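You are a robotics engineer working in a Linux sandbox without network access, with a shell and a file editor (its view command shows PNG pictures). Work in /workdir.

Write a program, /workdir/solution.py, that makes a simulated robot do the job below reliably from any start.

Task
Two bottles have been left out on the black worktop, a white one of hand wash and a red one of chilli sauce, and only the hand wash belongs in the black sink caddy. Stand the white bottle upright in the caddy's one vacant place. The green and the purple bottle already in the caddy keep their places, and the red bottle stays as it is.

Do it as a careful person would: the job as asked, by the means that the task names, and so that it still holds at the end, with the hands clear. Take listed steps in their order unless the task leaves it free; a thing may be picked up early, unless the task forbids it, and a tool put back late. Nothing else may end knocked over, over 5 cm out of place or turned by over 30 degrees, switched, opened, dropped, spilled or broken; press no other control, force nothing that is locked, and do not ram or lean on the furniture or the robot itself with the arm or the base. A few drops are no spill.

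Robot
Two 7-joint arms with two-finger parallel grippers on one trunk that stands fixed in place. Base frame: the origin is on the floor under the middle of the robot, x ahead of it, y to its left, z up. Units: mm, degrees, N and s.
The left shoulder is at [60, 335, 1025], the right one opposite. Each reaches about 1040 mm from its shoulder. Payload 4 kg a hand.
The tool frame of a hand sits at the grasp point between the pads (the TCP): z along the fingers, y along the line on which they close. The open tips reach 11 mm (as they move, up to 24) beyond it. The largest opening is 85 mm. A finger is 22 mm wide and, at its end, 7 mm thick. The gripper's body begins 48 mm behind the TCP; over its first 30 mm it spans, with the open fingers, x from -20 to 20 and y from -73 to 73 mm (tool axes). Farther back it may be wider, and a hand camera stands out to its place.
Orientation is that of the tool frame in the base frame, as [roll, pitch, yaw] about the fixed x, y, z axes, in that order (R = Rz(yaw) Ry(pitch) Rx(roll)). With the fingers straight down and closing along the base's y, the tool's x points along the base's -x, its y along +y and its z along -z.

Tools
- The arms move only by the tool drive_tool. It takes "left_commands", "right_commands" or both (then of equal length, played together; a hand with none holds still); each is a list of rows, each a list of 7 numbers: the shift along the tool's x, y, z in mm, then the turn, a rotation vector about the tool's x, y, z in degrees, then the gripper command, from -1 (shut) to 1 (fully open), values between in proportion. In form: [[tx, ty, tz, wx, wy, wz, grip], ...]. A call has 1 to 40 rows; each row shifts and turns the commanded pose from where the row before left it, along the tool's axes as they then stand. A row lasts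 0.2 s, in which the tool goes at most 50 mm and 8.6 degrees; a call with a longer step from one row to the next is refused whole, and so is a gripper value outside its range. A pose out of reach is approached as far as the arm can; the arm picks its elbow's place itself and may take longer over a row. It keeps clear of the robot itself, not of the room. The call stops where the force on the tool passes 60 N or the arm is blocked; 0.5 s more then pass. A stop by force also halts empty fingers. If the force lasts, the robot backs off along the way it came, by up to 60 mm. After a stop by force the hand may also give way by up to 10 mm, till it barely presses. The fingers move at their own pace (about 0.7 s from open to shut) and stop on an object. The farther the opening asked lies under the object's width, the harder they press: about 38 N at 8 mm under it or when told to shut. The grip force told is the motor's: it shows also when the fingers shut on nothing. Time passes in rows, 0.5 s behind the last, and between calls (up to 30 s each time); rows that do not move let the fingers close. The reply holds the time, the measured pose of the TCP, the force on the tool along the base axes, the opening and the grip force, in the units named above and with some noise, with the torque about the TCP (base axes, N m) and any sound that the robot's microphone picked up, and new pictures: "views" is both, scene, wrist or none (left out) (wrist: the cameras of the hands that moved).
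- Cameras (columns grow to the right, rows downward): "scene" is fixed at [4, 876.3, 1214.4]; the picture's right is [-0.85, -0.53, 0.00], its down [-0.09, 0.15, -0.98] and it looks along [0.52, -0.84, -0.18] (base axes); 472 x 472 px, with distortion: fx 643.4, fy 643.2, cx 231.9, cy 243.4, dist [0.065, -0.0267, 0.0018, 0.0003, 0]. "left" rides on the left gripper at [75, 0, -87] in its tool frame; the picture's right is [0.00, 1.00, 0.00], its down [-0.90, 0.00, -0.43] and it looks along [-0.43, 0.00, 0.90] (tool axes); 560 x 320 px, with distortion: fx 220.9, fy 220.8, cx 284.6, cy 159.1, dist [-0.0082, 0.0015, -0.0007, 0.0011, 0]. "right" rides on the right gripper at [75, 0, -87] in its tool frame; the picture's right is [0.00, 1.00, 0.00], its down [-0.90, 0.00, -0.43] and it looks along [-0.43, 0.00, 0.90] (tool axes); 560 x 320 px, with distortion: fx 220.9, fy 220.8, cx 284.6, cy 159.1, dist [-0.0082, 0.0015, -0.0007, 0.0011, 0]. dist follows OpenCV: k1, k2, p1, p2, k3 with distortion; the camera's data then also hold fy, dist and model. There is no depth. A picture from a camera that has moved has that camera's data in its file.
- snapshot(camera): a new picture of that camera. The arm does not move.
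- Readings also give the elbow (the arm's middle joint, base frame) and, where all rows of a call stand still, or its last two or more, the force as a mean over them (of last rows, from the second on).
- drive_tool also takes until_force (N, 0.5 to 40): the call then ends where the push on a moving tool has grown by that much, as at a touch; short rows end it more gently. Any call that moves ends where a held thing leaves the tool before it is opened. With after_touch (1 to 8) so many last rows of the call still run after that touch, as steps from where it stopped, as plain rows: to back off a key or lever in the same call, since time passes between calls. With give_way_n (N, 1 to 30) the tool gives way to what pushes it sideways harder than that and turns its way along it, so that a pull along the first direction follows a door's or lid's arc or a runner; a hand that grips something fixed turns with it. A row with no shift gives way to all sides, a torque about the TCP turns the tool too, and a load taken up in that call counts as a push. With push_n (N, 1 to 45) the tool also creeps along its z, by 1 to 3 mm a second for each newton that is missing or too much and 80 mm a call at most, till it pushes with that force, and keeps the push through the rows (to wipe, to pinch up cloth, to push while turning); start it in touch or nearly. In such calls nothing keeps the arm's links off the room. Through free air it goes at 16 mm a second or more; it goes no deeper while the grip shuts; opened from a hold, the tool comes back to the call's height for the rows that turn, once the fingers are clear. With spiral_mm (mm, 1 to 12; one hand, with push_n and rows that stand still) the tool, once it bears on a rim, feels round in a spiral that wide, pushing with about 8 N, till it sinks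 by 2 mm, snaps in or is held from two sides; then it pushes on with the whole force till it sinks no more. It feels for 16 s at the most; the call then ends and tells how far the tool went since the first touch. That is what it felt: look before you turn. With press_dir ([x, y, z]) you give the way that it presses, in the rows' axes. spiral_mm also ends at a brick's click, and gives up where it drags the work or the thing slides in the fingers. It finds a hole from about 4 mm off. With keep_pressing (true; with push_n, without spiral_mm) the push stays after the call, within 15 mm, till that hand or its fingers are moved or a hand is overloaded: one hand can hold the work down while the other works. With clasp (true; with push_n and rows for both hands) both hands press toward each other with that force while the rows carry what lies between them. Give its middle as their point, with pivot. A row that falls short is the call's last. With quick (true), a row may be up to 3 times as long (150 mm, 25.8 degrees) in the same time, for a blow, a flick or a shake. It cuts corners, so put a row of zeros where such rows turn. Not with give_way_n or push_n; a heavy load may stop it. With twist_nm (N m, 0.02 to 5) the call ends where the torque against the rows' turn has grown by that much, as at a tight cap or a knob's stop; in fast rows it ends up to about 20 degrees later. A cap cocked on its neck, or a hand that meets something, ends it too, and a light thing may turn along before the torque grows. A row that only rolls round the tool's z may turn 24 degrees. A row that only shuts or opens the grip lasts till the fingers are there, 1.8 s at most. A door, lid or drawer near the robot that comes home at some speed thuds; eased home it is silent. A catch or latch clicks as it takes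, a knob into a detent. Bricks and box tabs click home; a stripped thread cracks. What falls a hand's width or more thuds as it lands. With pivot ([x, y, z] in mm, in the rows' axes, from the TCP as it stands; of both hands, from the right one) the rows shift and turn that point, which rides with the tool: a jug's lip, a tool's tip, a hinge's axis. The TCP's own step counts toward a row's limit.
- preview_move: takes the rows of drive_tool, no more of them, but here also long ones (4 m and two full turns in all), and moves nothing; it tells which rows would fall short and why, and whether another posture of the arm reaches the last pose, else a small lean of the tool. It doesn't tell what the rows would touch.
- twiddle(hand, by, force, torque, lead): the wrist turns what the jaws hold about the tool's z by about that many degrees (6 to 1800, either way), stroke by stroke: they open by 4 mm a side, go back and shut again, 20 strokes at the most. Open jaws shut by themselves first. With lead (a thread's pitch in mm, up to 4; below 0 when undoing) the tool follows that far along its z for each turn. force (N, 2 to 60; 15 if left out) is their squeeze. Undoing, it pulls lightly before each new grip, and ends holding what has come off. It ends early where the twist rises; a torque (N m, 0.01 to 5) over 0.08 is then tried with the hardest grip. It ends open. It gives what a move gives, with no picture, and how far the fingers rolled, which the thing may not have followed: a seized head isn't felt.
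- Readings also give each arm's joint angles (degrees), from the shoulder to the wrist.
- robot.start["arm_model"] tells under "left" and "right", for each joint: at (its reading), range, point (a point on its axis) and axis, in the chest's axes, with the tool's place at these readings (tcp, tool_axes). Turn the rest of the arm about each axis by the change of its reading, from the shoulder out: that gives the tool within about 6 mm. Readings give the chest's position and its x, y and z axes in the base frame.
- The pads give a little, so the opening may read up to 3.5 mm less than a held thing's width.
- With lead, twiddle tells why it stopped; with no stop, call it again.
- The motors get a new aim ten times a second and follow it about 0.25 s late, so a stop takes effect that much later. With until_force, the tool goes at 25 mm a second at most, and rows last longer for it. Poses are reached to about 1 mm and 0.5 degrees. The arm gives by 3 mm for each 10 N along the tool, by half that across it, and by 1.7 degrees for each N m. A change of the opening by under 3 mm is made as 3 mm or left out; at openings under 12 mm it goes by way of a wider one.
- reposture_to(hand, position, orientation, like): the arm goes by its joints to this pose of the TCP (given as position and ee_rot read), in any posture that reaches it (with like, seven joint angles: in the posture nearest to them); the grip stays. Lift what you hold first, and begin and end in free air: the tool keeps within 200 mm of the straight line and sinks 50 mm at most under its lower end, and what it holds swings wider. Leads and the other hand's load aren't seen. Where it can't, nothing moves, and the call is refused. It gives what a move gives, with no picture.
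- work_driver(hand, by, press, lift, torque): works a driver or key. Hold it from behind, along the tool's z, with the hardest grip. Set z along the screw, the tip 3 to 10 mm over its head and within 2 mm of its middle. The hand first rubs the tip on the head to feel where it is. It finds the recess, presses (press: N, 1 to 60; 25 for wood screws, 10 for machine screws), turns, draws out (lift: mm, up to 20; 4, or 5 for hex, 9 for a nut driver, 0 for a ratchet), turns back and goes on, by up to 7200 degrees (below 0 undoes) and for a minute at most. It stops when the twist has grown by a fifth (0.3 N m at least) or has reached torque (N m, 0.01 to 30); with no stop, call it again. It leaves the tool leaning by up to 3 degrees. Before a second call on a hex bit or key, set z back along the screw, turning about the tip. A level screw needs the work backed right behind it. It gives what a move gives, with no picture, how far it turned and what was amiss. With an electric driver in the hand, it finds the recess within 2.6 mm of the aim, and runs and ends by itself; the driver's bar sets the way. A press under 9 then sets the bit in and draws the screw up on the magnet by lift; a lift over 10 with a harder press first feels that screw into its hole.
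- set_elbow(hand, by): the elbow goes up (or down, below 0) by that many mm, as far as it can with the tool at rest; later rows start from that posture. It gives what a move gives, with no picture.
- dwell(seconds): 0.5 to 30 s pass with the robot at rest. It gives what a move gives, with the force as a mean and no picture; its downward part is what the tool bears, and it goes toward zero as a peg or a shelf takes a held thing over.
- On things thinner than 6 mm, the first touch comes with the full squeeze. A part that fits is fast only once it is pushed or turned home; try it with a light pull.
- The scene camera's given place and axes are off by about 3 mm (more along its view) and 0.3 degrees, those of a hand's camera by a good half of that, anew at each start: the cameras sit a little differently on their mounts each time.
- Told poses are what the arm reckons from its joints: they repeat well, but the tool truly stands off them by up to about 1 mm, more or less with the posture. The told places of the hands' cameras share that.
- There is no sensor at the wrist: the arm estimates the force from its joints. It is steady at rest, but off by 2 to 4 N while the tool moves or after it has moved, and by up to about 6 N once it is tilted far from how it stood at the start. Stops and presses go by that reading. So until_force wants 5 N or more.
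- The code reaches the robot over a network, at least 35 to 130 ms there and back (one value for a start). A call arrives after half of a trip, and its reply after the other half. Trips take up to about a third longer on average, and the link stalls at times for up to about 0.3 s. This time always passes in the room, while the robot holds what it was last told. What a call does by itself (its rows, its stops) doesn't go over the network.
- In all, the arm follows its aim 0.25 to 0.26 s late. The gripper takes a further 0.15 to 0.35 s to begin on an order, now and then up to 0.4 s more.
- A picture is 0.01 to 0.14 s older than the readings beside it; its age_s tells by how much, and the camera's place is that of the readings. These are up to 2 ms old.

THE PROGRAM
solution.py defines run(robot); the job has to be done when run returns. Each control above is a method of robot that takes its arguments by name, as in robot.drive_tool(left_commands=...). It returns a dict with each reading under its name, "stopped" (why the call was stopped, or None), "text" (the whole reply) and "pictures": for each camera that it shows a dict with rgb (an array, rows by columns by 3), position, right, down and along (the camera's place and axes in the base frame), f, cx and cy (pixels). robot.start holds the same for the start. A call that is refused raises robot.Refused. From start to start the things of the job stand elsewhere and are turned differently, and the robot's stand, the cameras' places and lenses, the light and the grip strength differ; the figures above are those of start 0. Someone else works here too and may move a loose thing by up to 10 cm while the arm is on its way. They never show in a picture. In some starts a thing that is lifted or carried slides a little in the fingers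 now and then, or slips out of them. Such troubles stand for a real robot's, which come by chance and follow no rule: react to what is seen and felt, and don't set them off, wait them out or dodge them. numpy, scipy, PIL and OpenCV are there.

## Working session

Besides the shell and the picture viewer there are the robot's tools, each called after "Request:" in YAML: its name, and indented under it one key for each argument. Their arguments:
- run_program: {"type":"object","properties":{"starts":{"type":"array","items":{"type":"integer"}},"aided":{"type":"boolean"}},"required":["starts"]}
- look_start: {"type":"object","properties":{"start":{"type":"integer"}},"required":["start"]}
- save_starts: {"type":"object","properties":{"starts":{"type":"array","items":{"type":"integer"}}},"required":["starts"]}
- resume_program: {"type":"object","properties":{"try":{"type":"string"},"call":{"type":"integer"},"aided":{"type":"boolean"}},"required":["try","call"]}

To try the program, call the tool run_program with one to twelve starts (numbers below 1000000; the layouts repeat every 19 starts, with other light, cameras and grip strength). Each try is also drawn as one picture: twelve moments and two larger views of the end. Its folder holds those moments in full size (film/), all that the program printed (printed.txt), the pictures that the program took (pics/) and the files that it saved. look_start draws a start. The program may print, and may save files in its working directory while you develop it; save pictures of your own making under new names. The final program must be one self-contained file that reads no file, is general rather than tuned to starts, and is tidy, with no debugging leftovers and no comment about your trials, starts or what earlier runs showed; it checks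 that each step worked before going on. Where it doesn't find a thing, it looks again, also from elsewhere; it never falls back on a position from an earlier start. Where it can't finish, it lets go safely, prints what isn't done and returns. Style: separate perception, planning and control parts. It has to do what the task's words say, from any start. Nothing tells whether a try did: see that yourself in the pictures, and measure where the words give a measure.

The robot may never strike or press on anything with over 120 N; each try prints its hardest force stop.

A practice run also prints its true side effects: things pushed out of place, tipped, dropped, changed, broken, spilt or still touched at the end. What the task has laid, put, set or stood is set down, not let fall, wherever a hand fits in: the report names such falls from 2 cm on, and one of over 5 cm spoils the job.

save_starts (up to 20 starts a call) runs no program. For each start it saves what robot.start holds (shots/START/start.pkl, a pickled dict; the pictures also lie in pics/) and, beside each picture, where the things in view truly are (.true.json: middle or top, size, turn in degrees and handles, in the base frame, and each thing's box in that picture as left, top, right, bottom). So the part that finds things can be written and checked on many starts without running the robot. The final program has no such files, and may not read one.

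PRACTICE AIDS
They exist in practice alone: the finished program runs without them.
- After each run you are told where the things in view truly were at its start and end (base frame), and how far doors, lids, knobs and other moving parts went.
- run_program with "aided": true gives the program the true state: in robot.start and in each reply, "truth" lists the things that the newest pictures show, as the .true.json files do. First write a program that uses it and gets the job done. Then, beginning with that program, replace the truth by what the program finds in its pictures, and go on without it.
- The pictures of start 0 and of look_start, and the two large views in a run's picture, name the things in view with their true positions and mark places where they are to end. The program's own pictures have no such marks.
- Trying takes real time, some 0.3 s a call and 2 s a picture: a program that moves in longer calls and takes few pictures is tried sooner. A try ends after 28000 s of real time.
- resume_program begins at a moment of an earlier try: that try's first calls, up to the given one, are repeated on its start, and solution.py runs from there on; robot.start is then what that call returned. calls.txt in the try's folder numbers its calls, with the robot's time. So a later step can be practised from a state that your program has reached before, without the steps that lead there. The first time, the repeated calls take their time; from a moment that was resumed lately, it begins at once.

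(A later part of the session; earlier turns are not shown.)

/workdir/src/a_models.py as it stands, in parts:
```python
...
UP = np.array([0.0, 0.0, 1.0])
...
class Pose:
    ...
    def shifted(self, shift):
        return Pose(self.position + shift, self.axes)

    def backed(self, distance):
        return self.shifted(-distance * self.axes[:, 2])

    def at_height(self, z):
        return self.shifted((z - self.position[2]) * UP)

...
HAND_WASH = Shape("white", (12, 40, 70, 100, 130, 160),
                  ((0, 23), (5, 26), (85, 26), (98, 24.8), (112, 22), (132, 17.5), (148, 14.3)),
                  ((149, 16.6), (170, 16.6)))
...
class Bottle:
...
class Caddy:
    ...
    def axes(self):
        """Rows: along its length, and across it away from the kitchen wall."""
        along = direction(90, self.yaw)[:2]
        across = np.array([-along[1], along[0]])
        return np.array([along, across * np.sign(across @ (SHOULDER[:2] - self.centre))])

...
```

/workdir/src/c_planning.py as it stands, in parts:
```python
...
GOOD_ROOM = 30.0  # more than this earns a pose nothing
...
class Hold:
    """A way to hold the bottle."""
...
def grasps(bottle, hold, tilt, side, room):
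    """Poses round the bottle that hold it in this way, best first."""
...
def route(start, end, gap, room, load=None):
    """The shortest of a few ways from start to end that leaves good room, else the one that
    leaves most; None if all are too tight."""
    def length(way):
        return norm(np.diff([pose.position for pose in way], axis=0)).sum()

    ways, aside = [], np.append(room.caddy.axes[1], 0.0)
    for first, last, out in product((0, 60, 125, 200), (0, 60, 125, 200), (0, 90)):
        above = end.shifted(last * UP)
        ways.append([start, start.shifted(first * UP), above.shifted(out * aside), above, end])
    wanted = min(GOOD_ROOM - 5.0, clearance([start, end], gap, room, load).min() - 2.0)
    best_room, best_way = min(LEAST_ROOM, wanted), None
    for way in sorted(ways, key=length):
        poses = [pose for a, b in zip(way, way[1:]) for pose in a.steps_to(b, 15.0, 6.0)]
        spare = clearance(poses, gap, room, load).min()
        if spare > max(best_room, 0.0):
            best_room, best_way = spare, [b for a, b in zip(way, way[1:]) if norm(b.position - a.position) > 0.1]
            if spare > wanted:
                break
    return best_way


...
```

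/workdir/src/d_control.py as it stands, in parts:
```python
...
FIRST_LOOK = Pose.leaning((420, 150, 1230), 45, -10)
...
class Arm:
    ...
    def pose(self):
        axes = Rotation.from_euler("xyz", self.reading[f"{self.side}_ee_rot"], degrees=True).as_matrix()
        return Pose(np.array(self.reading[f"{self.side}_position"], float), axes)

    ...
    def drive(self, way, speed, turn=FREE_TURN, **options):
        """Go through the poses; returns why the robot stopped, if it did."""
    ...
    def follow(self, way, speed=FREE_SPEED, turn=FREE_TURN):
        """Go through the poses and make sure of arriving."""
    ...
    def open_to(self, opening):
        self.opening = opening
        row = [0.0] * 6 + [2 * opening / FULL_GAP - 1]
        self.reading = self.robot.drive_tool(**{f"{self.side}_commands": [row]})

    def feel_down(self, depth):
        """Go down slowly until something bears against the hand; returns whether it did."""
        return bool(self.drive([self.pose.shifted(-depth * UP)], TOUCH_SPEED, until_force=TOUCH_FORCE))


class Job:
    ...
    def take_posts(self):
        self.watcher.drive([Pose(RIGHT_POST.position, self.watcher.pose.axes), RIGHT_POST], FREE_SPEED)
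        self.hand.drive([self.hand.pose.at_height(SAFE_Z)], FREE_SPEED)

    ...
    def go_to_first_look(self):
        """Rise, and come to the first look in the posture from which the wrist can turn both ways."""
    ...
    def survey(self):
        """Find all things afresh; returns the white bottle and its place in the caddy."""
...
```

```bash
cd /workdir && cat src/d_control.py; cat dev/build.sh dev/hook.py dev/off.py
```

```text
# ======================================================================
# Control: the arms, and the job step by step
# ======================================================================

FREE_SPEED, CARRY_SPEED, CLOSE_SPEED, TOUCH_SPEED = 220.0, 120.0, 80.0, 20.0  # mm/s
FREE_TURN, CARRY_TURN = 40.0, 30.0  # degrees/s
ROW_TIME, MOST_ROWS = 0.2, 40
TOUCH_FORCE = 6.0
EMPTY_GAP = 20.0  # shut fingers that read less than this hold no bottle
MOST_ROUNDS = 14

SAFE_Z = 1220.0  # above everything on the worktop
FIRST_LOOK = Pose.leaning((420, 150, 1230), 45, -10)
FIRST_LOOK_JOINTS = [30, -10, 0, 100, 15, 45, -30]  # elbow up, wrist far from its limits
SECOND_LOOK = Pose.leaning((560, 40, 1230), 55, -25)
FURTHER_LOOKS = [Pose.leaning((500, -50, 1230), 40, -25), Pose.leaning((660, 20, 1220), 45, -20),
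                 Pose.leaning((600, 200, 1220), 40, -15), Pose.leaning((440, 40, 1220), 25, -10)]
RIGHT_POST = Pose.leaning((310, -190, 1170), -40, 215)


class Setback(Exception):
    """A step didn't work, and the job goes on from a fresh look."""


class GiveUp(Exception):
    """The job can't be finished."""


class Arm:
    def __init__(self, robot, side):
        self.robot, self.side = robot, side
        self.reading = robot.start
        self.opening = FULL_GAP

    @property
    def pose(self):
        axes = Rotation.from_euler("xyz", self.reading[f"{self.side}_ee_rot"], degrees=True).as_matrix()
        return Pose(np.array(self.reading[f"{self.side}_position"], float), axes)

    @property
    def gap(self):
        return float(self.reading[f"{self.side}_finger_gap"])

    @property
    def holds(self):
        return self.opening == 0 and self.gap > EMPTY_GAP

    def _rows(self, way, shift, turn):
        poses = [self.pose]
        for pose in way:
            poses += poses[-1].steps_to(pose, shift, turn)
        grip = 2 * self.opening / FULL_GAP - 1
        return [[*(a.axes.T @ (b.position - a.position)).tolist(), *a.turn_to(b).tolist(), grip]
                for a, b in zip(poses, poses[1:])]

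    def drive(self, way, speed, turn=FREE_TURN, **options):
        """Go through the poses; returns why the robot stopped, if it did."""
        rows = self._rows(way, speed * ROW_TIME, turn * ROW_TIME)
        for first in range(0, len(rows), MOST_ROWS):
            self.reading = self.robot.drive_tool(**{f"{self.side}_commands": rows[first:first + MOST_ROWS]}, **options)
            if self.reading["stopped"]:
                return self.reading["stopped"]
        return None

    def follow(self, way, speed=FREE_SPEED, turn=FREE_TURN):
        """Go through the poses and make sure of arriving."""
        for rest in (way, way[-1:]):
            stopped = self.drive(rest, speed, turn)
            off, askew = norm(self.pose.position - way[-1].position), norm(self.pose.turn_to(way[-1]))
            if not stopped and off < 4.0 and askew < 2.0:
                return
            if stopped or off > 25.0 or askew > 10.0:
                break
        raise Setback(f"the {self.side} hand didn't arrive ({stopped or f'{off:.0f} mm and {askew:.0f} degrees off'})")

    def can_follow(self, way):
        try:
            reply = self.robot.preview_move(**{f"{self.side}_commands": self._rows(way, 1000.0, 90.0)})
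        except self.robot.Refused:
            return False
        return "every row is in reach" in reply["text"]

    def reposture(self, pose, joints):
        orientation = Rotation.from_matrix(pose.axes).as_euler("xyz", degrees=True)
        self.reading = self.robot.reposture_to(hand=self.side, position=pose.position.tolist(),
                                               orientation=orientation.tolist(), like=joints)

    def open_to(self, opening):
        self.opening = opening
        row = [0.0] * 6 + [2 * opening / FULL_GAP - 1]
        self.reading = self.robot.drive_tool(**{f"{self.side}_commands": [row]})

    def feel_down(self, depth):
        """Go down slowly until something bears against the hand; returns whether it did."""
        return bool(self.drive([self.pose.shifted(-depth * UP)], TOUCH_SPEED, until_force=TOUCH_FORCE))


class Job:
    def __init__(self, robot):
        self.robot = robot
        self.hand, self.watcher = Arm(robot, "left"), Arm(robot, "right")
        self.room = None
        self.trodden = []  # places on the worktop where the white bottle was seen to rest

    def run(self):
        self.take_posts()
        set_down = False
        for _ in range(MOST_ROUNDS):
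            try:
                bottle, place = self.survey()
                if set_down and stands_in(bottle, place, self.room):
                    return
                set_down = False
                self.move_bottle(bottle, place)
                set_down = True
            except Setback as setback:
                print(f"Looking again: {setback}.")
                self.let_go()
        raise GiveUp("it took too many tries")

    # ---- looking

    def take_posts(self):
        self.watcher.drive([Pose(RIGHT_POST.position, self.watcher.pose.axes), RIGHT_POST], FREE_SPEED)
        self.hand.drive([self.hand.pose.at_height(SAFE_Z)], FREE_SPEED)

    def look(self, arm):
        picture = self.robot.snapshot(camera=arm.side)["pictures"][arm.side]
        return View(picture, [arm_spheres(each.pose, each.gap) for each in (self.hand, self.watcher)])

    def look_from(self, pose):
        self.hand.follow([pose])
        return self.look(self.hand)

    def go_to_first_look(self):
        """Rise, and come to the first look in the posture from which the wrist can turn both ways."""
        way = self.room and route(self.hand.pose, FIRST_LOOK, self.hand.gap, self.room)
        self.hand.opening = self.hand.gap
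        if way and self.hand.can_follow(way):
            self.hand.follow(way)
        elif self.hand.pose.position[2] < SAFE_Z - 10.0:
            self.hand.drive([self.hand.pose.at_height(SAFE_Z)], FREE_SPEED)
        self.hand.open_to(FULL_GAP)
        joints = np.array(self.hand.reading["left_joint angles"])
        if np.abs(joints - FIRST_LOOK_JOINTS).max() > 60.0:
            self.hand.reposture(FIRST_LOOK, FIRST_LOOK_JOINTS)

    def survey(self):
        """Find all things afresh; returns the white bottle and its place in the caddy."""
        self.go_to_first_look()
        views = [self.look_from(FIRST_LOOK), self.look_from(SECOND_LOOK)]
        caddy_view, missing = None, ""
        for further in [*FURTHER_LOOKS, None]:
            pair = find_caddy_bottles(views + ([caddy_view] if caddy_view else []))
            if pair and caddy_view is None:
                caddy_view = self.look_from(Pose.leaning(np.append(pair[0].foot[:2] + [-130, 25], 1190), 50, -25))
                pair = find_caddy_bottles(views + [caddy_view])
            caddy = pair and find_caddy(views[1:] + [caddy_view], *pair)
            missing = "the caddy with its two bottles"
            if caddy:
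                latest = views[-3:] + [caddy_view, self.look(self.watcher)]
                self.room = Room(caddy, *pair, find_sauce(latest, caddy))
                bottle, place = find_hand_wash(latest, self.room), vacant_place(self.room)
                if bottle and place and (self.room.sauce or further is None):
                    return settled(bottle, self.room), place
                missing = "the white bottle" if place else "a vacant place in the caddy"
            if further is not None:
                views.append(self.look_from(further))
        raise GiveUp(f"{missing} wasn't found from any side")

    # ---- moving the bottle

    def move_bottle(self, bottle, place):
        if self.room.caddy.outside(bottle.middle) > 0 and bottle.middle[2] < CADDY_RIM_Z:
            self.trodden = self.trodden[:1] + [bottle.middle[:2]]
        plan = self.choose_plan(bottle, place)
        bottle, grasp = self.pick_up(plan)
        try:
            place = self.carry(plan, bottle, grasp)
        except Setback:
            if not self.hand.holds:
                raise Setback("the bottle slipped out of the fingers") from None
            self.put_back(plan, grasp)
            raise
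        self.set_down(place, plan.hold)

    def choose_plan(self, bottle, place):
        for plan in islice(plans(self.hand.pose, bottle, place, self.room, self.trodden), 60):
            if self.hand.can_follow([*plan.approach, plan.grasp, *plan.carry, plan.place, plan.place.backed(STANDOFF)]):
                return plan
        raise GiveUp("the hand can't get at the white bottle where it is")

    def pick_up(self, plan):
        """Close in on the bottle, looking again on the way, and grip it; returns bottle and grasp as they then are."""
        self.hand.opening = plan.hold.gap
        self.hand.follow(plan.approach)
        bottle, grasp = self.look_again(plan, plan.bottle, plan.grasp, 12.0)
        self.hand.follow([grasp.backed(STANDOFF / 2), grasp], CLOSE_SPEED)
        bottle, grasp = self.look_again(plan, bottle, grasp, 7.0)
        if norm(self.hand.pose.position - grasp.position) > 2.0:
            self.hand.follow([grasp], CLOSE_SPEED)
        self.hand.open_to(0.0)
        if abs(self.hand.gap - plan.hold.width) > 6.0:
            self.release(plan.hold)
            raise Setback("the fingers didn't close on the bottle as meant")
        return bottle, self.hand.pose

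    def look_again(self, plan, bottle, grasp, tolerance):
        """Make sure that the bottles are still where they were; returns bottle and grasp, refined."""
        views = [self.look(self.hand), self.look(self.watcher)]
        seen, support = confirm(bottle, views, self.room, (2.0, 2.0))
        seen = settled(seen, self.room)
        shift = (seen.at(plan.hold.height) - grasp.position) * ([1, 1, 0] if bottle.tilt > 80.0 else 1)
        self.room = replace(self.room, sauce=find_sauce(views, self.room.caddy) or self.room.sauce)
        trouble = None
        if support == 0 or norm(shift) > tolerance:
            trouble = "the white bottle isn't where it was"
        elif clearance([grasp], plan.hold.gap, self.room)[0] < 0:
            trouble = "the red bottle is in the hand's way"
        if trouble:
            self.hand.follow([grasp.backed(STANDOFF)], CLOSE_SPEED)
            raise Setback(trouble)
        return replace(bottle, foot=bottle.foot + shift), grasp.shifted(shift)

    def carry(self, plan, bottle, grasp):
        """Bring the bottle to hang above its goal; returns the pose in which the hand sets it down."""
        place = placing(grasp, bottle, plan.goal, spin_between(grasp, bottle, plan))
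        lifted = grasp.at_height(plan.carry[0].position[2])
        hover = hover_height(plan.goal, self.room) * UP
        way = route(lifted, place.shifted(hover), plan.hold.width, self.room, load_spheres(grasp, bottle))
        if way is None:
            raise Setback("the way for the bottle isn't free")
        self.hand.follow([lifted, *way], CARRY_SPEED, CARRY_TURN)
        if not self.hand.holds:
            raise Setback("the fingers are empty")
        pose = self.hand.pose
        expected = bottle.carried(grasp, pose)
        held = find_held(expected, [self.look(self.hand), self.look(self.watcher)], self.room) or expected
        if angle_between(held.axis, plan.goal.axis) < 3.0:
            held = replace(held, foot=held.middle - HAND_WASH.height / 2 * expected.axis, axis=expected.axis)
        place = placing(pose, held, plan.goal)
        if clearance([place], plan.hold.gap, self.room)[0] < 2.0:
            options = placings(pose, held, plan.goal, plan.hold.gap, self.room)
            if not options:
                raise Setback("the bottle has swung too far in the fingers")
            place = options[0]
        above = place.at_height(max(pose.position[2], place.position[2] + hover[2] - 25.0))
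        self.hand.follow([above, place.shifted(slide_room(place, plan) * UP)], CARRY_SPEED, CARRY_TURN)
        return place

    def set_down(self, place, hold):
        """Lower the bottle until the floor bears it, then let go and leave."""
        for _ in range(4):
            before = self.hand.pose.position[2]
            touched = self.hand.feel_down(max(before - place.position[2], 0.0) + 12.0)
            now = self.hand.pose.position[2]
            if not self.hand.holds:
                raise Setback("the bottle slipped out of the fingers")
            if touched and (now - place.position[2] < 4.0 or before - now < 2.0):
                self.release(hold)
                return
            if not touched:
                break
        raise Setback("the bottle didn't meet the floor where it should")

    def release(self, hold):
        self.hand.open_to(hold.gap)
        if self.hand.gap < hold.width + 8.0:
            self.hand.open_to(hold.gap)
        self.hand.follow([self.hand.pose.backed(STANDOFF)], CLOSE_SPEED)

    def put_back(self, plan, grasp):
        """Return the held bottle to where it was taken."""
        lifted = grasp.at_height(plan.carry[0].position[2])
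        way = route(self.hand.pose, lifted, plan.hold.width, self.room, load_spheres(grasp, plan.bottle))
        if way is not None:
            self.hand.follow(way, CARRY_SPEED, CARRY_TURN)
            self.set_down(grasp, plan.hold)

    def let_go(self):
        """If the hand still holds the bottle, lower it until it rests, and open."""
        if self.hand.holds:
            self.hand.feel_down(self.hand.pose.position[2] - WORKTOP_Z - 20.0)
            self.hand.open_to(min(self.hand.gap + 25.0, FULL_GAP))
            self.hand.drive([self.hand.pose.backed(STANDOFF)], CLOSE_SPEED)


def spin_between(grasp, bottle, plan):
    """The spin about the goal's axis that brings a grasp to the planned way of placing."""
    unspun = placing(grasp, bottle, plan.goal)
    return Rotation.from_matrix(plan.place.axes @ unspun.axes.T).as_rotvec(degrees=True) @ plan.goal.axis


def slide_room(place, plan):
    """How far the bottle can still slide before it is out of the fingers."""
    held_at = (place.position - plan.goal.foot) @ plan.goal.axis
    return np.clip(HAND_WASH.height + 15.0 - held_at, 10.0, HOVER - 5.0)


def run(robot):
    job = Job(robot)
    try:
        job.run()
        print("Done: the hand wash stands in the caddy.")
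    except (GiveUp, Setback, robot.Refused) as reason:
        job.let_go()
        print(f"Not done: the hand wash doesn't stand in the caddy, because {reason}.")
    job.hand.drive([job.hand.pose.at_height(SAFE_Z)], FREE_SPEED)
cd /workdir; cat src/*.py > solution.py; for f in "$@"; do cat dev/$f.py >> solution.py; done; python3 -c "import ast;ast.parse(open('solution.py').read())"


# ---- development logging
import pickle as _pk, time as _tm, traceback as _tb
_LOG=[]; _TXT=[]
_run=run
class _Proxy:
    def __init__(s,r): s._r=r; s.start=r.start; s.Refused=r.Refused; s.truth=None; s.t=0
    def __getattr__(s,n):
        f=getattr(s._r,n)
        def g(**k):
            r=f(**k); s.truth=r.get('truth',s.truth)
            w=[t for t in (s.truth or []) if t['name']=='hand wash bottle']
            w=(w[0]['centre'],w[0]['tilt']) if w else ''
            if 'left_position' in r:
                s.t=r['time']; side='right' if 'right_commands' in k else 'left'
                _TXT.append(f"{r['time']:.1f} {n} {side} {r[side+'_position']} {r[side+'_ee_rot']} gap {r[side+'_finger_gap']} Fz {r[side+'_ft_force'][2]} q {np.round(r[side+'_joint angles']).astype(int).tolist()} {w} {(r['stopped'] or '')[:70]}")
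            elif n=='preview_move': _TXT.append('   preview '+r['text'][:150])
            return r
        return g
def _fmt(x):
    if isinstance(x,Bottle): return f"B(mid {x.middle.round(1).tolist()} tilt {x.tilt:.1f} az {np.degrees(np.arctan2(x.axis[1],x.axis[0])):.0f})"
    if isinstance(x,Caddy): return f"C({x.centre.round(1).tolist()} {x.yaw:.1f})"
    if isinstance(x,Pose): return f"P({x.position.round().tolist()} z {x.axes[:,2].round(2).tolist()} x {x.axes[:,0].round(2).tolist()})"
    if isinstance(x,Plan): return f"Plan(h {x.hold.height} goal {_fmt(x.goal)} grasp {_fmt(x.grasp)} place {_fmt(x.place)} carry {[p.position.round().tolist() for p in x.carry]})"
    if isinstance(x,(tuple,list)): return '('+', '.join(map(_fmt,x))+')'
    return str(x)
def _wrap(ns,name):
    f=ns[name] if isinstance(ns,dict) else getattr(ns,name)
    def g(*a,**k):
        t=_tm.process_time(); r=f(*a,**k); _TXT.append(f"   {name} [{_tm.process_time()-t:.1f}s] -> {_fmt(r)}"); return r
    ns.__setitem__(name,g) if isinstance(ns,dict) else setattr(ns,name,g)
for _n in ('find_caddy_bottles','find_caddy','find_sauce','find_hand_wash','find_held','vacant_place'): _wrap(globals(),_n)
for _n in ('choose_plan','look_again'): _wrap(Job,_n)
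_look=Job.look
def _look2(s,arm):
    pic=s.robot.snapshot(camera=arm.side)["pictures"][arm.side]
    hands=[arm_spheres(e.pose,e.gap) for e in (s.hand,s.watcher)]
    import sys
    _LOG.append(dict(pic=pic,hands=hands,truth=s.robot.truth,side=arm.side,t=s.robot.t,by=sys._getframe(1).f_code.co_name,pose=(s.hand.pose.position,s.hand.pose.axes)))
    _TXT.append(f"   look {len(_LOG)-1} {arm.side}")
    return View(pic,hands)
Job.look=_look2
def run(robot):
    p=_Proxy(robot)
    try:
        if '_prelude' in globals(): _prelude(p)
        _run(p)
    finally:
        open('trace.txt','w').write('\n'.join(_TXT)+'\n'); _pk.dump(_LOG,open('log.pkl','wb'))
import sys,pickle,numpy as np,cv2,time,glob
src=''.join(open(f).read() for f in sorted(glob.glob('/workdir/src/*.py')))
exec(compile(src,'sol','exec'))
def pose_from_cam(p):
    A=np.array([p['right'],p['down'],p['along']]).T
    T=np.array([[0,1,0],[-.9031,0,-.4295],[-.4295,0,.9031]]).T
    R=A@T.T
    return Pose(np.array(p['position'])-R@[75,0,-87],R)
def tr(r,name):
    for t in r['truth']:
        if t['name']==name and 'centre' in t: return np.array(t['centre'])
def draw(view,bottles=(),caddy=None,sc=1,gain=1):
    im=np.clip(view.rgb[...,::-1]*gain,0,255).astype('u1').copy()
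    im[view.covered]=im[view.covered]*0.7+np.array([70,0,0])
    im=cv2.resize(im,None,fx=sc,fy=sc,interpolation=cv2.INTER_CUBIC)
    for b in bottles:
        if b is None: continue
        P,N=outline(b,view)
        for u in view.project(P): cv2.circle(im,tuple(int(x) for x in np.round((u+.5)*sc-.5)),0 if sc<2 else 1,(0,0,255),-1)
    if caddy is not None:
        for u in view.project(caddy.rim()): cv2.circle(im,tuple(int(x) for x in np.round((u+.5)*sc-.5)),0 if sc<2 else 1,(0,255,255),-1)
    return im
def tile(ims,cols,out='/workdir/dev/g.png'):
    ims=list(ims)
    while len(ims)%cols: ims.append(np.zeros_like(ims[0]))
    cv2.imwrite(out,np.vstack([np.hstack(ims[j:j+cols]) for j in range(0,len(ims),cols)]))
```

```bash
cd /workdir && python3 - <<'E'
s=open('src/c_planning.py').read()
old=s[s.index("    ways, aside = [], np.append(room.caddy.axes[1], 0.0)"):s.index("    wanted = min(GOOD_ROOM - 5.0")]
new='''    ways, aside = [], np.append(room.caddy.axes[1], 0.0)
    levels = max(start.position[2], end.position[2]) + np.array([0.0, 30.0, 80.0, 160.0])
    for first, last, out in product([start.position[2], *levels], [*(end.position[2] + np.array([0, 70])), *levels], (0, 90)):
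        above = end.at_height(last)
        ways.append([start, start.at_height(first), above.shifted(out * aside), above, end])
'''
s=s.replace(old,new)
open('src/c_planning.py','w').write(s)
E
sh dev/build.sh hook; ls runs
```

```text
002_start1
003_start1
004_start1
005_start0
005_start1
005_start2
005_start3
005_start4
005_start5
005_start6
005_start7
006_start1
006_start10
006_start11
006_start12
006_start13
006_start14
006_start15
006_start17
006_start18
006_start3
006_start8
006_start9
007_start0
007_start14
007_start18
```

Request:
run_program:
  starts: [0,1,18]
  aided: true

```text
start 0: the program ran to its end; ended at 54 s after 42 calls; force stops 0; side effects: none; picture: runs/008_start0/film.png
truly, at the start (base frame, mm): hand wash bottle middle [776.0, 86.0, 905.0], turned -100.0 degrees; chilli sauce bottle cap middle [599.0, 159.0, 1000.0], turned to -0.0 degrees (shut 0.0, open 150.0); chilli sauce bottle middle [600.0, 158.0, 907.0], turned -90.0 degrees
truly, at the end (base frame, mm): hand wash bottle middle [752.0, -169.0, 909.0], turned -101.0 degrees; dish soap bottle pump middle [907.0, -144.0, 1124.0], slid to -0.0 (shut 0.0, open 16.0); kitchen cleaner bottle middle [828.0, -165.0, 966.0], turned -160.0 degrees; dish soap bottle middle [914.0, -165.0, 956.0], turned -160.0 degrees; sink caddy middle [831.0, -175.0, 882.0], turned -90.0 degrees; chilli sauce bottle cap middle [599.0, 159.0, 1000.0], turned to -0.0 degrees (shut 0.0, open 150.0)
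truly, parts that move: chilli sauce bottle cap turns from 0 (shut) to 150 (open) degrees: -0 at the start, -0 to -0 on the way, -0 at the end; dish soap bottle pump slides from 0 (shut) to 16 (open) mm: -0 at the start, -0 to -0 on the way, -0 at the end; sink tap lever turns from 0 (shut) to 50 (open) degrees: 0 at the start, 0 to 0 on the way, 0 at the end
Done: the hand wash stands in the caddy.

start 1: the program ran to its end; ended at 56 s after 39 calls; force stops 0; side effects: none; picture: runs/008_start1/film.png
truly, at the start (base frame, mm): hand wash bottle middle [670.0, -16.0, 905.0], turned -110.0 degrees; chilli sauce bottle cap middle [549.0, 8.0, 1000.0], turned to -0.0 degrees (shut 0.0, open 150.0); chilli sauce bottle middle [550.0, 7.0, 907.0], turned -90.0 degrees; kitchen cleaner bottle middle [778.0, -215.0, 966.0], turned -160.0 degrees; sink caddy middle [781.0, -225.0, 882.0], turned -90.0 degrees; dish soap bottle pump middle [857.0, -194.0, 1124.0], slid to -0.0 (shut 0.0, open 16.0); dish soap bottle middle [864.0, -215.0, 956.0], turned -160.0 degrees
truly, at the end (base frame, mm): hand wash bottle middle [703.0, -220.0, 909.0], turned -40.0 degrees; dish soap bottle pump middle [857.0, -194.0, 1124.0], slid to -0.0 (shut 0.0, open 16.0); kitchen cleaner bottle middle [778.0, -215.0, 966.0], turned -160.0 degrees; chilli sauce bottle cap middle [549.0, 8.0, 1000.0], turned to -0.0 degrees (shut 0.0, open 150.0); dish soap bottle middle [864.0, -215.0, 956.0], turned -160.0 degrees; sink caddy middle [781.0, -225.0, 882.0], turned -90.0 degrees; chilli sauce bottle middle [550.0, 7.0, 907.0], turned -90.0 degrees
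truly, parts that move: chilli sauce bottle cap turns from 0 (shut) to 150 (open) degrees: -0 at the start, -0 to -0 on the way, -0 at the end; dish soap bottle pump slides from 0 (shut) to 16 (open) mm: -0 at the start, -0 to -0 on the way, -0 at the end; sink tap lever turns from 0 (shut) to 50 (open) degrees: 0 at the start, 0 to 0 on the way, 0 at the end
Done: the hand wash stands in the caddy.

start 18: the program ran to its end; ended at 112 s after 98 calls; force stops 0; side effects: none; picture: runs/008_start18/film.png
truly, at the start (base frame, mm): hand wash bottle middle [662.0, 64.0, 905.0], turned -162.0 degrees; kitchen cleaner bottle middle [728.0, -165.0, 966.0], turned -160.0 degrees
truly, at the end (base frame, mm): hand wash bottle middle [652.0, -171.0, 909.0], turned -117.0 degrees; dish soap bottle pump middle [807.0, -144.0, 1124.0], slid to -0.0 (shut 0.0, open 16.0); kitchen cleaner bottle middle [728.0, -165.0, 966.0], turned -160.0 degrees; dish soap bottle middle [814.0, -165.0, 956.0], turned -160.0 degrees; sink caddy middle [731.0, -175.0, 882.0], turned -90.0 degrees; chilli sauce bottle cap middle [629.0, 220.0, 1000.0], turned to -0.0 degrees (shut 0.0, open 150.0)
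truly, parts that move: chilli sauce bottle cap turns from 0 (shut) to 150 (open) degrees: -0 at the start, -0 to -0 on the way, -0 at the end; dish soap bottle pump slides from 0 (shut) to 16 (open) mm: -0 at the start, -0 to -0 on the way, -0 at the end; sink tap lever turns from 0 (shut) to 50 (open) degrees: 0 at the start, 0 to 0 on the way, 0 at the end
Looking again: the bottle slipped out of the fingers.
Looking again: the bottle slipped out of the fingers.
Looking again: the bottle slipped out of the fingers.
Done: the hand wash stands in the caddy.
```

```bash
cd /workdir && cut -c1-260 runs/008_start18/trace.txt
```

```text
2.4 drive_tool right [309.7, -189.6, 1169.4] [179.7, 40.0, -145.1] gap 85.2 Fz 0.1 q [53, -34, 12, 118, 12, 56, 171] ([662.0, 64.0, 905.0], 0) 
3.7 drive_tool left [331.7, 549.3, 1220.5] [179.9, 0.1, -180.0] gap 85.2 Fz 1.6 q [-29, 6, 12, 68, -1, 106, -139] ([662.0, 64.0, 905.0], 0) 
4.5 drive_tool left [331.5, 549.4, 1220.2] [180.0, 0.0, -180.0] gap 85.2 Fz 2.0 q [-29, 6, 12, 68, -1, 106, -139] ([662.0, 64.0, 905.0], 0) 
10.4 reposture_to left [420.1, 150.3, 1230.4] [-179.8, -44.9, -10.0] gap 85.2 Fz 0.6 q [29, -15, -10, 102, 22, 55, -36] ([662.0, 64.0, 905.0], 0) 
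11.1 drive_tool left [420.0, 150.0, 1229.3] [179.7, -45.2, -10.1] gap 85.2 Fz 1.1 q [29, -16, -10, 102, 22, 54, -35] ([662.0, 64.0, 905.0], 0) 
   look 0 left
12.9 drive_tool left [560.1, 40.4, 1229.3] [-180.0, -54.9, -24.8] gap 85.2 Fz 0.3 q [29, 2, -5, 95, 16, 29, -19] ([662.0, 64.0, 905.0], 0) 
   look 1 left
   find_caddy_bottles [0.2s] -> (B(mid [732.3, -167.3, 966.5] tilt 0.0 az -124), B(mid [819.9, -167.3, 956.5] tilt 0.0 az -127))
14.7 drive_tool left [602.1, -142.4, 1190.4] [-179.5, -50.1, -25.2] gap 85.2 Fz 0.6 q [46, 26, -5, 67, 31, 44, -39] ([662.0, 64.0, 905.0], 0) 
   look 2 left
   find_caddy_bottles [0.2s] -> (B(mid [732.0, -166.9, 966.6] tilt 0.0 az 176), B(mid [819.6, -167.0, 956.5] tilt 0.0 az 165))
   find_caddy [0.4s] -> C([734.3, -175.9] -0.1)
   look 3 right
   find_sauce [0.1s] -> B(mid [625.0, 214.0, 913.0] tilt 0.0 az 0)
   find_hand_wash [0.5s] -> B(mid [665.2, 63.4, 905.4] tilt 0.4 az -26)
   vacant_place [0.0s] -> B(mid [655.3, -171.3, 909.0] tilt 0.0 az 0)
   preview every row is in reach
   choose_plan [0.0s] -> Plan(h 151.0 goal B(mid [655.3, -171.3, 909.0] tilt 0.0 az 0) grasp P([666.0, 63.0, 971.0] z [0.77, -0.28, -0.57] x [0.54, -0.2, 0.82]) place P([655.0, -171.0, 975.0] z [0.82, -0.0, -0.57] x [0.57, -0.0, 0.82]) carry [[666.0, 63.0, 101
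18.8 drive_tool left [619.8, 78.7, 1004.6] [179.7, -55.0, -20.0] gap 58.3 Fz 0.0 q [59, 25, 43, 118, 40, -17, -52] ([662.0, 64.0, 905.0], 0) 
   look 4 left
   look 5 right
   find_sauce [0.0s] -> B(mid [603.0, 190.0, 913.0] tilt 0.0 az 0)
   look_again [0.2s] -> (B(mid [664.3, 63.5, 905.0] tilt 0.0 az 0), P([664.0, 63.0, 971.0] z [0.77, -0.28, -0.57] x [0.54, -0.2, 0.82]))
21.2 drive_tool left [663.9, 63.7, 971.7] [179.6, -54.9, -19.6] gap 58.3 Fz 1.2 q [53, 33, 39, 112, 39, -20, -54] ([662.0, 64.0, 905.0], 0) 
   look 6 left
   look 7 right
   find_sauce [0.0s] -> B(mid [608.0, 195.0, 913.0] tilt 0.0 az 0)
   look_again [0.2s] -> (B(mid [663.8, 63.3, 905.0] tilt 0.0 az 0), P([664.0, 63.0, 971.0] z [0.77, -0.28, -0.57] x [0.54, -0.2, 0.82]))
22.8 drive_tool left [664.0, 63.6, 971.4] [179.7, -55.0, -19.6] gap 32.9 Fz 0.7 q [53, 33, 39, 112, 39, -20, -54] ([662.0, 64.0, 905.0], 0) 
24.7 drive_tool left [659.5, -5.7, 1085.4] [179.8, -54.9, -10.3] gap 0.0 Fz 0.5 q [58, 26, 27, 93, 41, 17, -63] ([661.0, 28.0, 905.0], 1) stopped in row 7 (left hand): the held thing left the tool; the comman
   preview every row is in reach
26.9 drive_tool left [420.6, 150.5, 1230.0] [179.9, -45.1, -10.0] gap 0.0 Fz 2.1 q [66, -17, 14, 102, 37, 61, -50] ([659.0, 28.0, 905.0], 0) 
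28.5 drive_tool left [420.5, 150.5, 1229.5] [-179.9, -44.9, -10.0] gap 84.7 Fz 0.5 q [66, -16, 14, 102, 37, 61, -50] ([659.0, 28.0, 905.0], 0) 
29.2 drive_tool left [419.5, 150.1, 1230.6] [-179.9, -44.9, -10.0] gap 84.7 Fz -0.5 q [66, -16, 14, 102, 37, 62, -50] ([659.0, 28.0, 905.0], 0) 
   look 8 left
30.9 drive_tool left [561.3, 39.5, 1231.0] [-179.9, -55.1, -25.0] gap 84.7 Fz 0.9 q [65, 1, 32, 96, 12, 29, -16] ([659.0, 28.0, 905.0], 0) 
   look 9 left
   find_caddy_bottles [0.2s] -> (B(mid [731.6, -167.5, 966.5] tilt 0.0 az -129), B(mid [819.0, -168.0, 956.5] tilt 0.0 az -127))
32.7 drive_tool left [600.2, -143.2, 1190.8] [179.6, -50.1, -24.7] gap 84.7 Fz 0.6 q [66, 26, 30, 68, 3, 40, -21] ([659.0, 28.0, 905.0], 0) 
   look 10 left
   find_caddy_bottles [0.1s] -> (B(mid [732.3, -167.7, 966.5] tilt 0.0 az 155), B(mid [819.5, -167.9, 956.5] tilt 0.0 az 139))
   find_caddy [0.3s] -> C([735.4, -176.7] -0.1)
   look 11 right
   find_sauce [0.1s] -> B(mid [629.0, 218.0, 913.0] tilt 0.0 az 0)
   find_hand_wash [0.4s] -> B(mid [662.3, 27.2, 905.2] tilt 0.2 az -38)
   vacant_place [0.0s] -> B(mid [656.4, -172.0, 909.0] tilt 0.0 az 0)
   preview every row is in reach
   choose_plan [0.0s] -> Plan(h 151.0 goal B(mid [656.4, -172.0, 909.0] tilt 0.0 az 0) grasp P([663.0, 27.0, 971.0] z [0.71, -0.41, -0.57] x [0.5, -0.29, 0.82]) place P([656.0, -172.0, 975.0] z [0.82, -0.0, -0.57] x [0.57, 0.0, 0.82]) carry [[663.0, 27.0, 1011
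35.9 drive_tool left [620.2, 51.1, 1005.2] [179.6, -55.1, -29.8] gap 58.1 Fz -0.6 q [15, 23, -11, 115, 7, -12, 0] ([659.0, 28.0, 905.0], 0) 
   look 12 left
   look 13 right
   find_sauce [0.0s] -> B(mid [610.0, 195.0, 913.0] tilt 0.0 az 0)
   look_again [0.2s] -> (B(mid [660.6, 25.8, 905.0] tilt 0.0 az 0), P([661.0, 26.0, 971.0] z [0.71, -0.41, -0.57] x [0.5, -0.29, 0.82]))
37.6 drive_tool left [661.5, 26.4, 971.0] [-179.2, -54.9, -30.8] gap 58.1 Fz -0.2 q [20, 31, -7, 108, 5, -14, 1] ([659.0, 28.0, 905.0], 0) 
   look 14 left
   look 15 right
   find_sauce [0.0s] -> B(mid [608.0, 197.0, 913.0] tilt 0.0 az 0)
   look_again [0.2s] -> (B(mid [660.4, 27.1, 905.0] tilt 0.0 az 0), P([660.0, 27.0, 971.0] z [0.71, -0.41, -0.57] x [0.5, -0.29, 0.82]))
39.6 drive_tool left [661.3, 26.7, 971.3] [-179.3, -54.9, -30.7] gap 32.9 Fz -0.3 q [20, 31, -7, 108, 5, -14, 1] ([659.0, 28.0, 905.0], 0) 
41.3 drive_tool left [660.2, -4.0, 1053.7] [-179.2, -54.9, -22.5] gap 7.9 Fz 0.0 q [50, 26, 24, 100, -8, 2, -4] ([659.0, 30.0, 905.0], 0) stopped in row 5 (left hand): the held thing left the tool; the comman
   preview every row is in reach
45.5 drive_tool left [419.8, 149.5, 1230.1] [180.0, -45.2, -10.1] gap 7.9 Fz 0.9 q [104, -23, 34, 103, 52, 74, -64] ([659.0, 30.0, 905.0], 0) 
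47.2 drive_tool left [419.8, 149.4, 1229.2] [180.0, -45.2, -10.1] gap 85.2 Fz 1.1 q [104, -23, 34, 103, 52, 74, -64] ([659.0, 30.0, 905.0], 0) 
51.3 reposture_to left [420.1, 149.6, 1230.0] [-179.8, -45.1, -10.5] gap 85.2 Fz -0.4 q [31, -15, -9, 102, 23, 55, -36] ([659.0, 30.0, 905.0], 0) 
52.0 drive_tool left [420.1, 149.4, 1230.3] [179.8, -44.8, -9.7] gap 85.2 Fz 0.5 q [31, -15, -9, 101, 23, 55, -37] ([659.0, 30.0, 905.0], 0) 
   look 16 left
53.8 drive_tool left [560.3, 40.9, 1228.7] [179.9, -54.8, -24.5] gap 85.2 Fz 1.7 q [31, 2, -3, 95, 16, 30, -19] ([659.0, 30.0, 905.0], 0) 
   look 17 left
   find_caddy_bottles [0.2s] -> (B(mid [732.8, -167.8, 966.5] tilt 0.0 az -117), B(mid [821.0, -168.2, 956.5] tilt 0.0 az -128))
56.3 drive_tool left [602.7, -141.5, 1192.4] [-179.9, -50.4, -25.1] gap 85.2 Fz 0.2 q [46, 26, -4, 67, 30, 43, -38] ([659.0, 30.0, 905.0], 0) 
   look 18 left
   find_caddy_bottles [0.2s] -> (B(mid [731.4, -166.7, 966.5] tilt 0.0 az -145), B(mid [818.2, -166.5, 956.5] tilt 0.0 az -133))
   find_caddy [0.3s] -> C([733.9, -176.2] 0.1)
   look 19 right
   find_sauce [0.1s] -> B(mid [628.0, 216.0, 913.0] tilt 0.0 az 0)
   find_hand_wash [0.4s] -> B(mid [662.4, 29.4, 905.1] tilt 0.4 az 5)
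   vacant_place [0.0s] -> B(mid [654.8, -171.6, 909.0] tilt 0.0 az 0)
   preview every row is in reach
   choose_plan [0.0s] -> Plan(h 151.0 goal B(mid [654.8, -171.6, 909.0] tilt 0.0 az 0) grasp P([663.0, 29.0, 971.0] z [0.71, -0.41, -0.57] x [0.5, -0.29, 0.82]) place P([655.0, -172.0, 975.0] z [0.82, -0.0, -0.57] x [0.57, 0.0, 0.82]) carry [[663.0, 29.0, 1011
60.2 drive_tool left [620.4, 52.6, 1004.7] [179.9, -54.7, -29.9] gap 58.1 Fz -0.5 q [31, 22, 10, 115, 36, -15, -34] ([659.0, 30.0, 905.0], 0) 
   look 20 left
   look 21 right
   find_sauce [0.0s] -> B(mid [610.0, 195.0, 913.0] tilt 0.0 az 0)
   look_again [0.2s] -> (B(mid [661.0, 28.9, 905.0] tilt 0.0 az 0), P([661.0, 29.0, 971.0] z [0.71, -0.41, -0.57] x [0.5, -0.29, 0.82]))
62.6 drive_tool left [660.4, 29.4, 972.1] [-179.7, -55.3, -30.3] gap 58.1 Fz 0.0 q [33, 31, 12, 109, 33, -18, -32] ([659.0, 30.0, 905.0], 0) 
   look 22 left
   look 23 right
   find_sauce [0.0s] -> B(mid [608.0, 195.0, 913.0] tilt 0.0 az 0)
   look_again [0.2s] -> (B(mid [660.7, 29.3, 905.0] tilt 0.0 az 0), P([661.0, 29.0, 971.0] z [0.71, -0.41, -0.57] x [0.5, -0.29, 0.82]))
64.2 drive_tool left [660.5, 29.4, 972.0] [-179.8, -55.3, -30.2] gap 32.9 Fz 0.1 q [33, 31, 12, 109, 33, -18, -32] ([659.0, 30.0, 905.0], 0) 
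65.7 drive_tool left [659.9, 4.7, 1046.0] [-179.9, -55.4, -23.6] gap 0.0 Fz 0.2 q [44, 25, 17, 102, 28, -1, -36] ([665.0, 31.0, 905.0], 0) stopped in row 4 (left hand): the held thing left the tool; the comman
   preview every row is in reach
68.0 drive_tool left [419.9, 149.6, 1229.7] [179.9, -45.1, -9.9] gap 0.0 Fz -0.9 q [61, -16, 11, 102, 35, 60, -48] ([665.0, 31.0, 905.0], 0) 
69.8 drive_tool left [419.5, 150.1, 1229.8] [179.9, -45.2, -9.9] gap 84.7 Fz 0.0 q [61, -16, 11, 102, 35, 60, -48] ([665.0, 31.0, 905.0], 0) 
70.5 drive_tool left [419.7, 149.6, 1230.0] [-179.6, -44.9, -10.3] gap 84.7 Fz 0.3 q [61, -16, 11, 102, 35, 61, -48] ([665.0, 31.0, 905.0], 0) 
   look 24 left
72.3 drive_tool left [560.9, 39.9, 1230.0] [180.0, -54.9, -25.0] gap 84.7 Fz -0.5 q [59, 2, 27, 96, 12, 29, -16] ([665.0, 31.0, 905.0], 0) 
   look 25 left
   find_caddy_bottles [0.2s] -> (B(mid [731.4, -166.2, 966.5] tilt 0.0 az -128), B(mid [818.2, -166.2, 956.5] tilt 0.0 az -126))
74.9 drive_tool left [601.9, -140.3, 1190.9] [179.9, -50.4, -24.8] gap 84.7 Fz -0.5 q [63, 26, 25, 69, 8, 40, -24] ([665.0, 31.0, 905.0], 0) 
   look 26 left
   find_caddy_bottles [0.1s] -> (B(mid [731.3, -166.1, 966.5] tilt 0.0 az -147), B(mid [817.8, -165.9, 956.5] tilt 0.0 az -123))
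   find_caddy [0.3s] -> C([734.1, -175.1] 0.2)
   look 27 right
   find_sauce [0.1s] -> B(mid [626.0, 214.0, 913.0] tilt 0.0 az 0)
   find_hand_wash [0.5s] -> B(mid [668.0, 30.8, 905.2] tilt 0.5 az -25)
   vacant_place [0.0s] -> B(mid [655.1, -170.8, 909.0] tilt 0.0 az 0)
   preview every row is in reach
   choose_plan [0.0s] -> Plan(h 151.0 goal B(mid [655.1, -170.8, 909.0] tilt 0.0 az 0) grasp P([668.0, 31.0, 971.0] z [0.71, -0.41, -0.57] x [0.5, -0.29, 0.82]) place P([655.0, -171.0, 975.0] z [0.82, -0.0, -0.57] x [0.57, 0.0, 0.82]) carry [[668.0, 31.0, 1011
78.7 drive_tool left [624.9, 54.0, 1005.2] [179.4, -54.7, -29.8] gap 58.1 Fz -0.1 q [14, 23, -12, 114, 10, -11, -3] ([665.0, 31.0, 905.0], 0) 
   look 28 left
   look 29 right
   find_sauce [0.0s] -> B(mid [608.0, 195.0, 913.0] tilt 0.0 az 0)
   look_again [0.2s] -> (B(mid [666.8, 30.0, 905.0] tilt 0.0 az 0), P([667.0, 30.0, 971.0] z [0.71, -0.41, -0.57] x [0.5, -0.29, 0.82]))
80.3 drive_tool left [667.9, 29.8, 970.7] [-179.8, -55.0, -29.9] gap 58.1 Fz 0.4 q [19, 32, -7, 107, 7, -14, -2] ([665.0, 31.0, 905.0], 0) 
   look 30 left
   look 31 right
   find_sauce [0.0s] -> B(mid [608.0, 195.0, 913.0] tilt 0.0 az 0)
   look_again [0.2s] -> (B(mid [665.9, 30.3, 905.0] tilt 0.0 az 0), P([666.0, 30.0, 971.0] z [0.71, -0.41, -0.57] x [0.5, -0.29, 0.82]))
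81.4 drive_tool left [665.1, 29.8, 970.9] [-179.7, -55.0, -30.5] gap 58.1 Fz 0.9 q [19, 31, -8, 108, 8, -14, -2] ([665.0, 31.0, 905.0], 0) 
83.0 drive_tool left [665.2, 30.1, 971.0] [-179.8, -55.0, -30.4] gap 32.9 Fz 0.9 q [19, 31, -8, 108, 8, -14, -2] ([664.0, 31.0, 905.0], 0) 
86.9 drive_tool left [654.8, -171.3, 1136.6] [-179.6, -55.1, -0.2] gap 32.9 Fz -1.6 q [76, 51, 59, 50, -6, 53, -46] ([654.0, -171.0, 1064.0], 0) 
   look 32 left
   look 33 right
   find_held [0.2s] -> B(mid [655.7, -171.2, 1067.4] tilt 0.4 az -146)
90.0 drive_tool left [653.7, -170.9, 1008.8] [180.0, -55.0, 0.2] gap 32.9 Fz -3.0 q [77, 54, 48, 65, 10, 36, -63] ([652.0, -171.0, 931.0], 1) 
93.2 drive_tool left [654.2, -170.6, 987.3] [180.0, -55.1, 0.2] gap 32.9 Fz 0.8 q [71, 52, 33, 66, 32, 37, -78] ([653.0, -171.0, 909.0], 0) stopped in row 8 (left hand): the force on the tool changed by as much
94.5 drive_tool left [654.1, -170.6, 987.3] [180.0, -55.1, 0.2] gap 32.9 Fz 1.4 q [71, 52, 33, 66, 32, 37, -78] ([653.0, -171.0, 909.0], 0) stopped in row 3 (left hand): the force on the tool changed by as much
95.7 drive_tool left [654.1, -170.6, 987.2] [180.0, -55.1, 0.2] gap 58.1 Fz 0.9 q [71, 52, 33, 66, 32, 37, -78] ([652.0, -171.0, 909.0], 0) 
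97.0 drive_tool left [604.9, -169.9, 1021.4] [180.0, -55.1, 0.2] gap 58.1 Fz 2.3 q [77, 47, 35, 71, 33, 40, -80] ([652.0, -171.0, 909.0], 0) 
   preview every row is in reach
99.7 drive_tool left [420.3, 150.1, 1230.9] [179.7, -45.0, -10.0] gap 58.1 Fz 2.0 q [90, -20, 28, 103, 46, 68, -58] ([652.0, -171.0, 909.0], 0) 
100.8 drive_tool left [421.1, 149.7, 1230.1] [179.9, -44.9, -10.0] gap 85.2 Fz 1.6 q [90, -20, 28, 102, 46, 68, -58] ([652.0, -171.0, 909.0], 0) 
104.2 reposture_to left [420.2, 149.7, 1230.2] [179.9, -45.0, -10.0] gap 85.2 Fz -0.6 q [30, -15, -9, 102, 22, 55, -36] ([652.0, -171.0, 909.0], 0) 
105.0 drive_tool left [420.1, 149.8, 1230.3] [179.9, -45.0, -10.0] gap 85.2 Fz -0.5 q [30, -15, -9, 102, 22, 55, -36] ([652.0, -171.0, 909.0], 0) 
   look 34 left
106.6 drive_tool left [560.1, 40.7, 1229.4] [-179.5, -54.7, -25.1] gap 85.2 Fz 0.7 q [30, 2, -4, 95, 16, 30, -20] ([652.0, -171.0, 909.0], 0) 
   look 35 left
   find_caddy_bottles [0.2s] -> (B(mid [732.6, -167.8, 966.5] tilt 0.0 az -125), B(mid [820.5, -167.5, 956.5] tilt 0.0 az -126))
109.1 drive_tool left [602.5, -141.8, 1190.8] [179.7, -50.4, -24.9] gap 85.2 Fz 0.6 q [46, 26, -5, 68, 30, 43, -38] ([652.0, -171.0, 909.0], 0) 
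   look 36 left
   find_caddy_bottles [0.2s] -> (B(mid [731.2, -166.3, 966.5] tilt 0.0 az 162), B(mid [818.3, -166.1, 956.5] tilt 0.0 az -131))
   find_caddy [0.3s] -> C([734.2, -175.8] 0.1)
   look 37 right
   find_sauce [0.1s] -> B(mid [629.0, 216.0, 913.0] tilt 0.0 az 0)
   find_hand_wash [0.5s] -> B(mid [655.6, -172.1, 910.5] tilt 0.1 az 90)
   vacant_place [0.0s] -> B(mid [655.2, -171.2, 909.0] tilt 0.0 az 0)
111.8 drive_tool left [602.3, -143.2, 1220.7] [179.7, -50.4, -24.9] gap 85.2 Fz 0.4 q [45, 26, -6, 62, 29, 48, -35] ([652.0, -171.0, 909.0], 0) 
```

View /workdir/runs/008_start18/film.png

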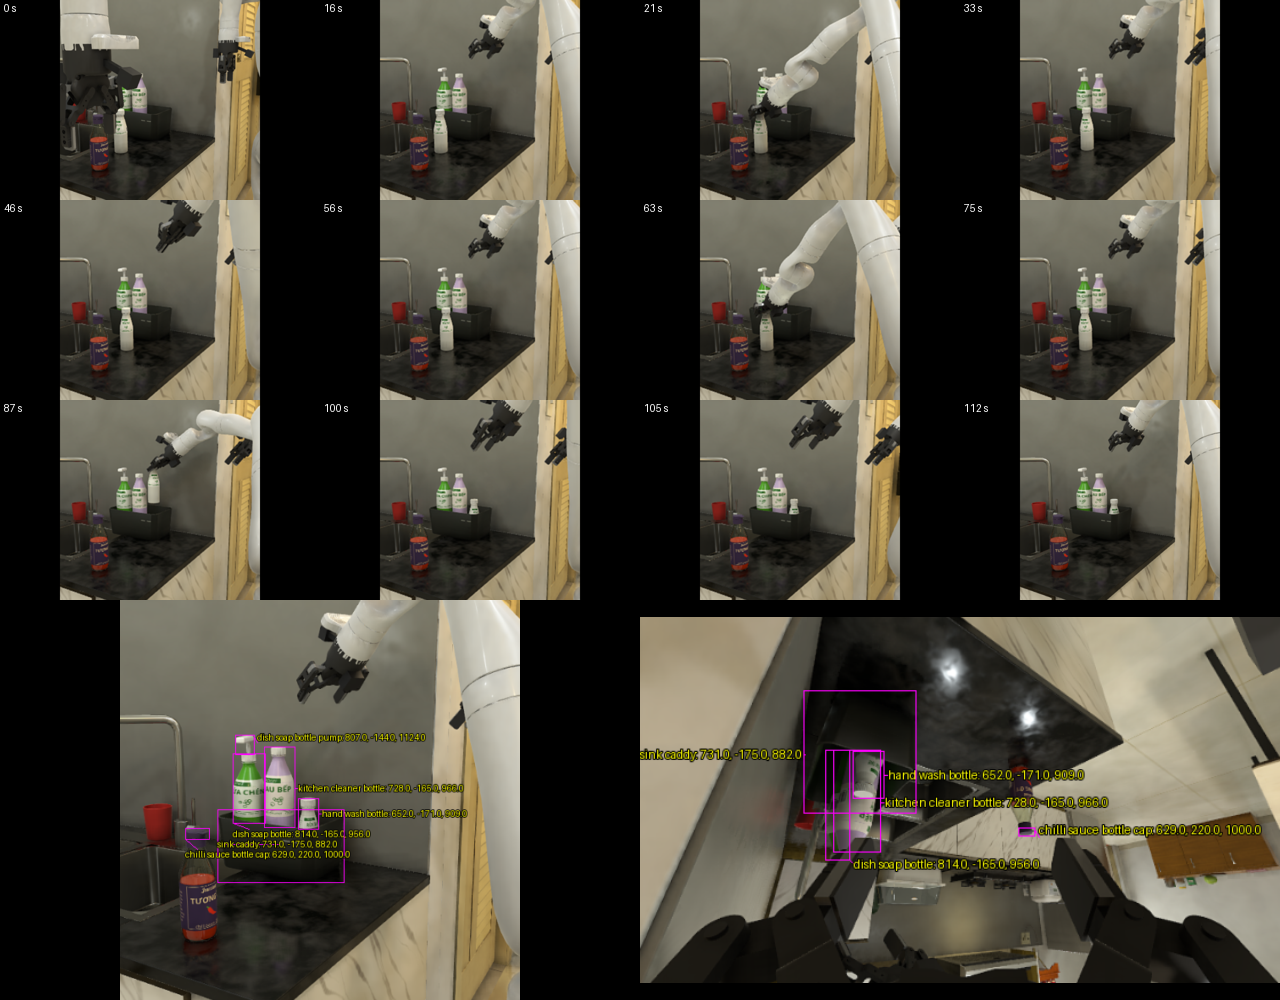

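```bash
cd /workdir && cat > dev/slip.py <<'E'

def run(robot):
    import os
    job=Job(robot); job.take_posts(); job.go_to_first_look(); job.hand.follow([FIRST_LOOK])
    h=job.hand; out=[]
    def white():
        r=h.reading
        w=[t for t in r.get('truth',[]) if t['name']=='hand wash bottle']
        return (np.array(w[0]['centre']),w[0]['tilt']) if w else (None,None)
    bottle,place=job.survey()
    for HH in HEIGHTS:
        h.open_to(70)
        w,t=white()
        if w is None or t>5: out.append('lost'); break
        b=Bottle(HAND_WASH,np.append(w[:2],820.),UP)
        hold=Hold(HH,70.,(55,65),(1,))
        gs=grasps(b,hold,55,1,job.room) or grasps(b,hold,65,1,job.room) or grasps(b,hold,75,1,job.room)
        if not gs: out.append(f'no grasp {HH}'); continue
        g=gs[0]
        h.follow(route(h.pose,g.backed(60),70,job.room)); h.follow([g],80)
        h.open_to(0)
        line=[f"H {HH} gap {h.gap} F {h.reading['left_finger_force']}:"]
        z0=h.pose.position[2]-white()[0][2]
        for i in range(14):
            st=h.drive([g.shifted([0,0,80 if i%2 else 160])],120)
            w,t=white()
            line.append(f"{h.pose.position[2]-w[2]-z0:.0f}/{h.gap:.0f}"+(f"t{t}" if t>2 else ''))
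            if not h.holds: line.append('OUT'); break
        out.append(' '.join(line))
        if h.holds:
            h.drive([g.shifted([0,0,h.pose.position[2]-w[2]-z0+12])],120)
            h.feel_down(60)
        h.open_to(70); h.drive([h.pose.backed(60)],100); h.drive([h.pose.at_height(1150)],200)
        robot.snapshot(camera='left')
    open('slip.txt','w').write('\n'.join(out)+'\n')
HEIGHTS=[151,118,151,118]
E
sh dev/build.sh slip
```

```text
(no output)
```

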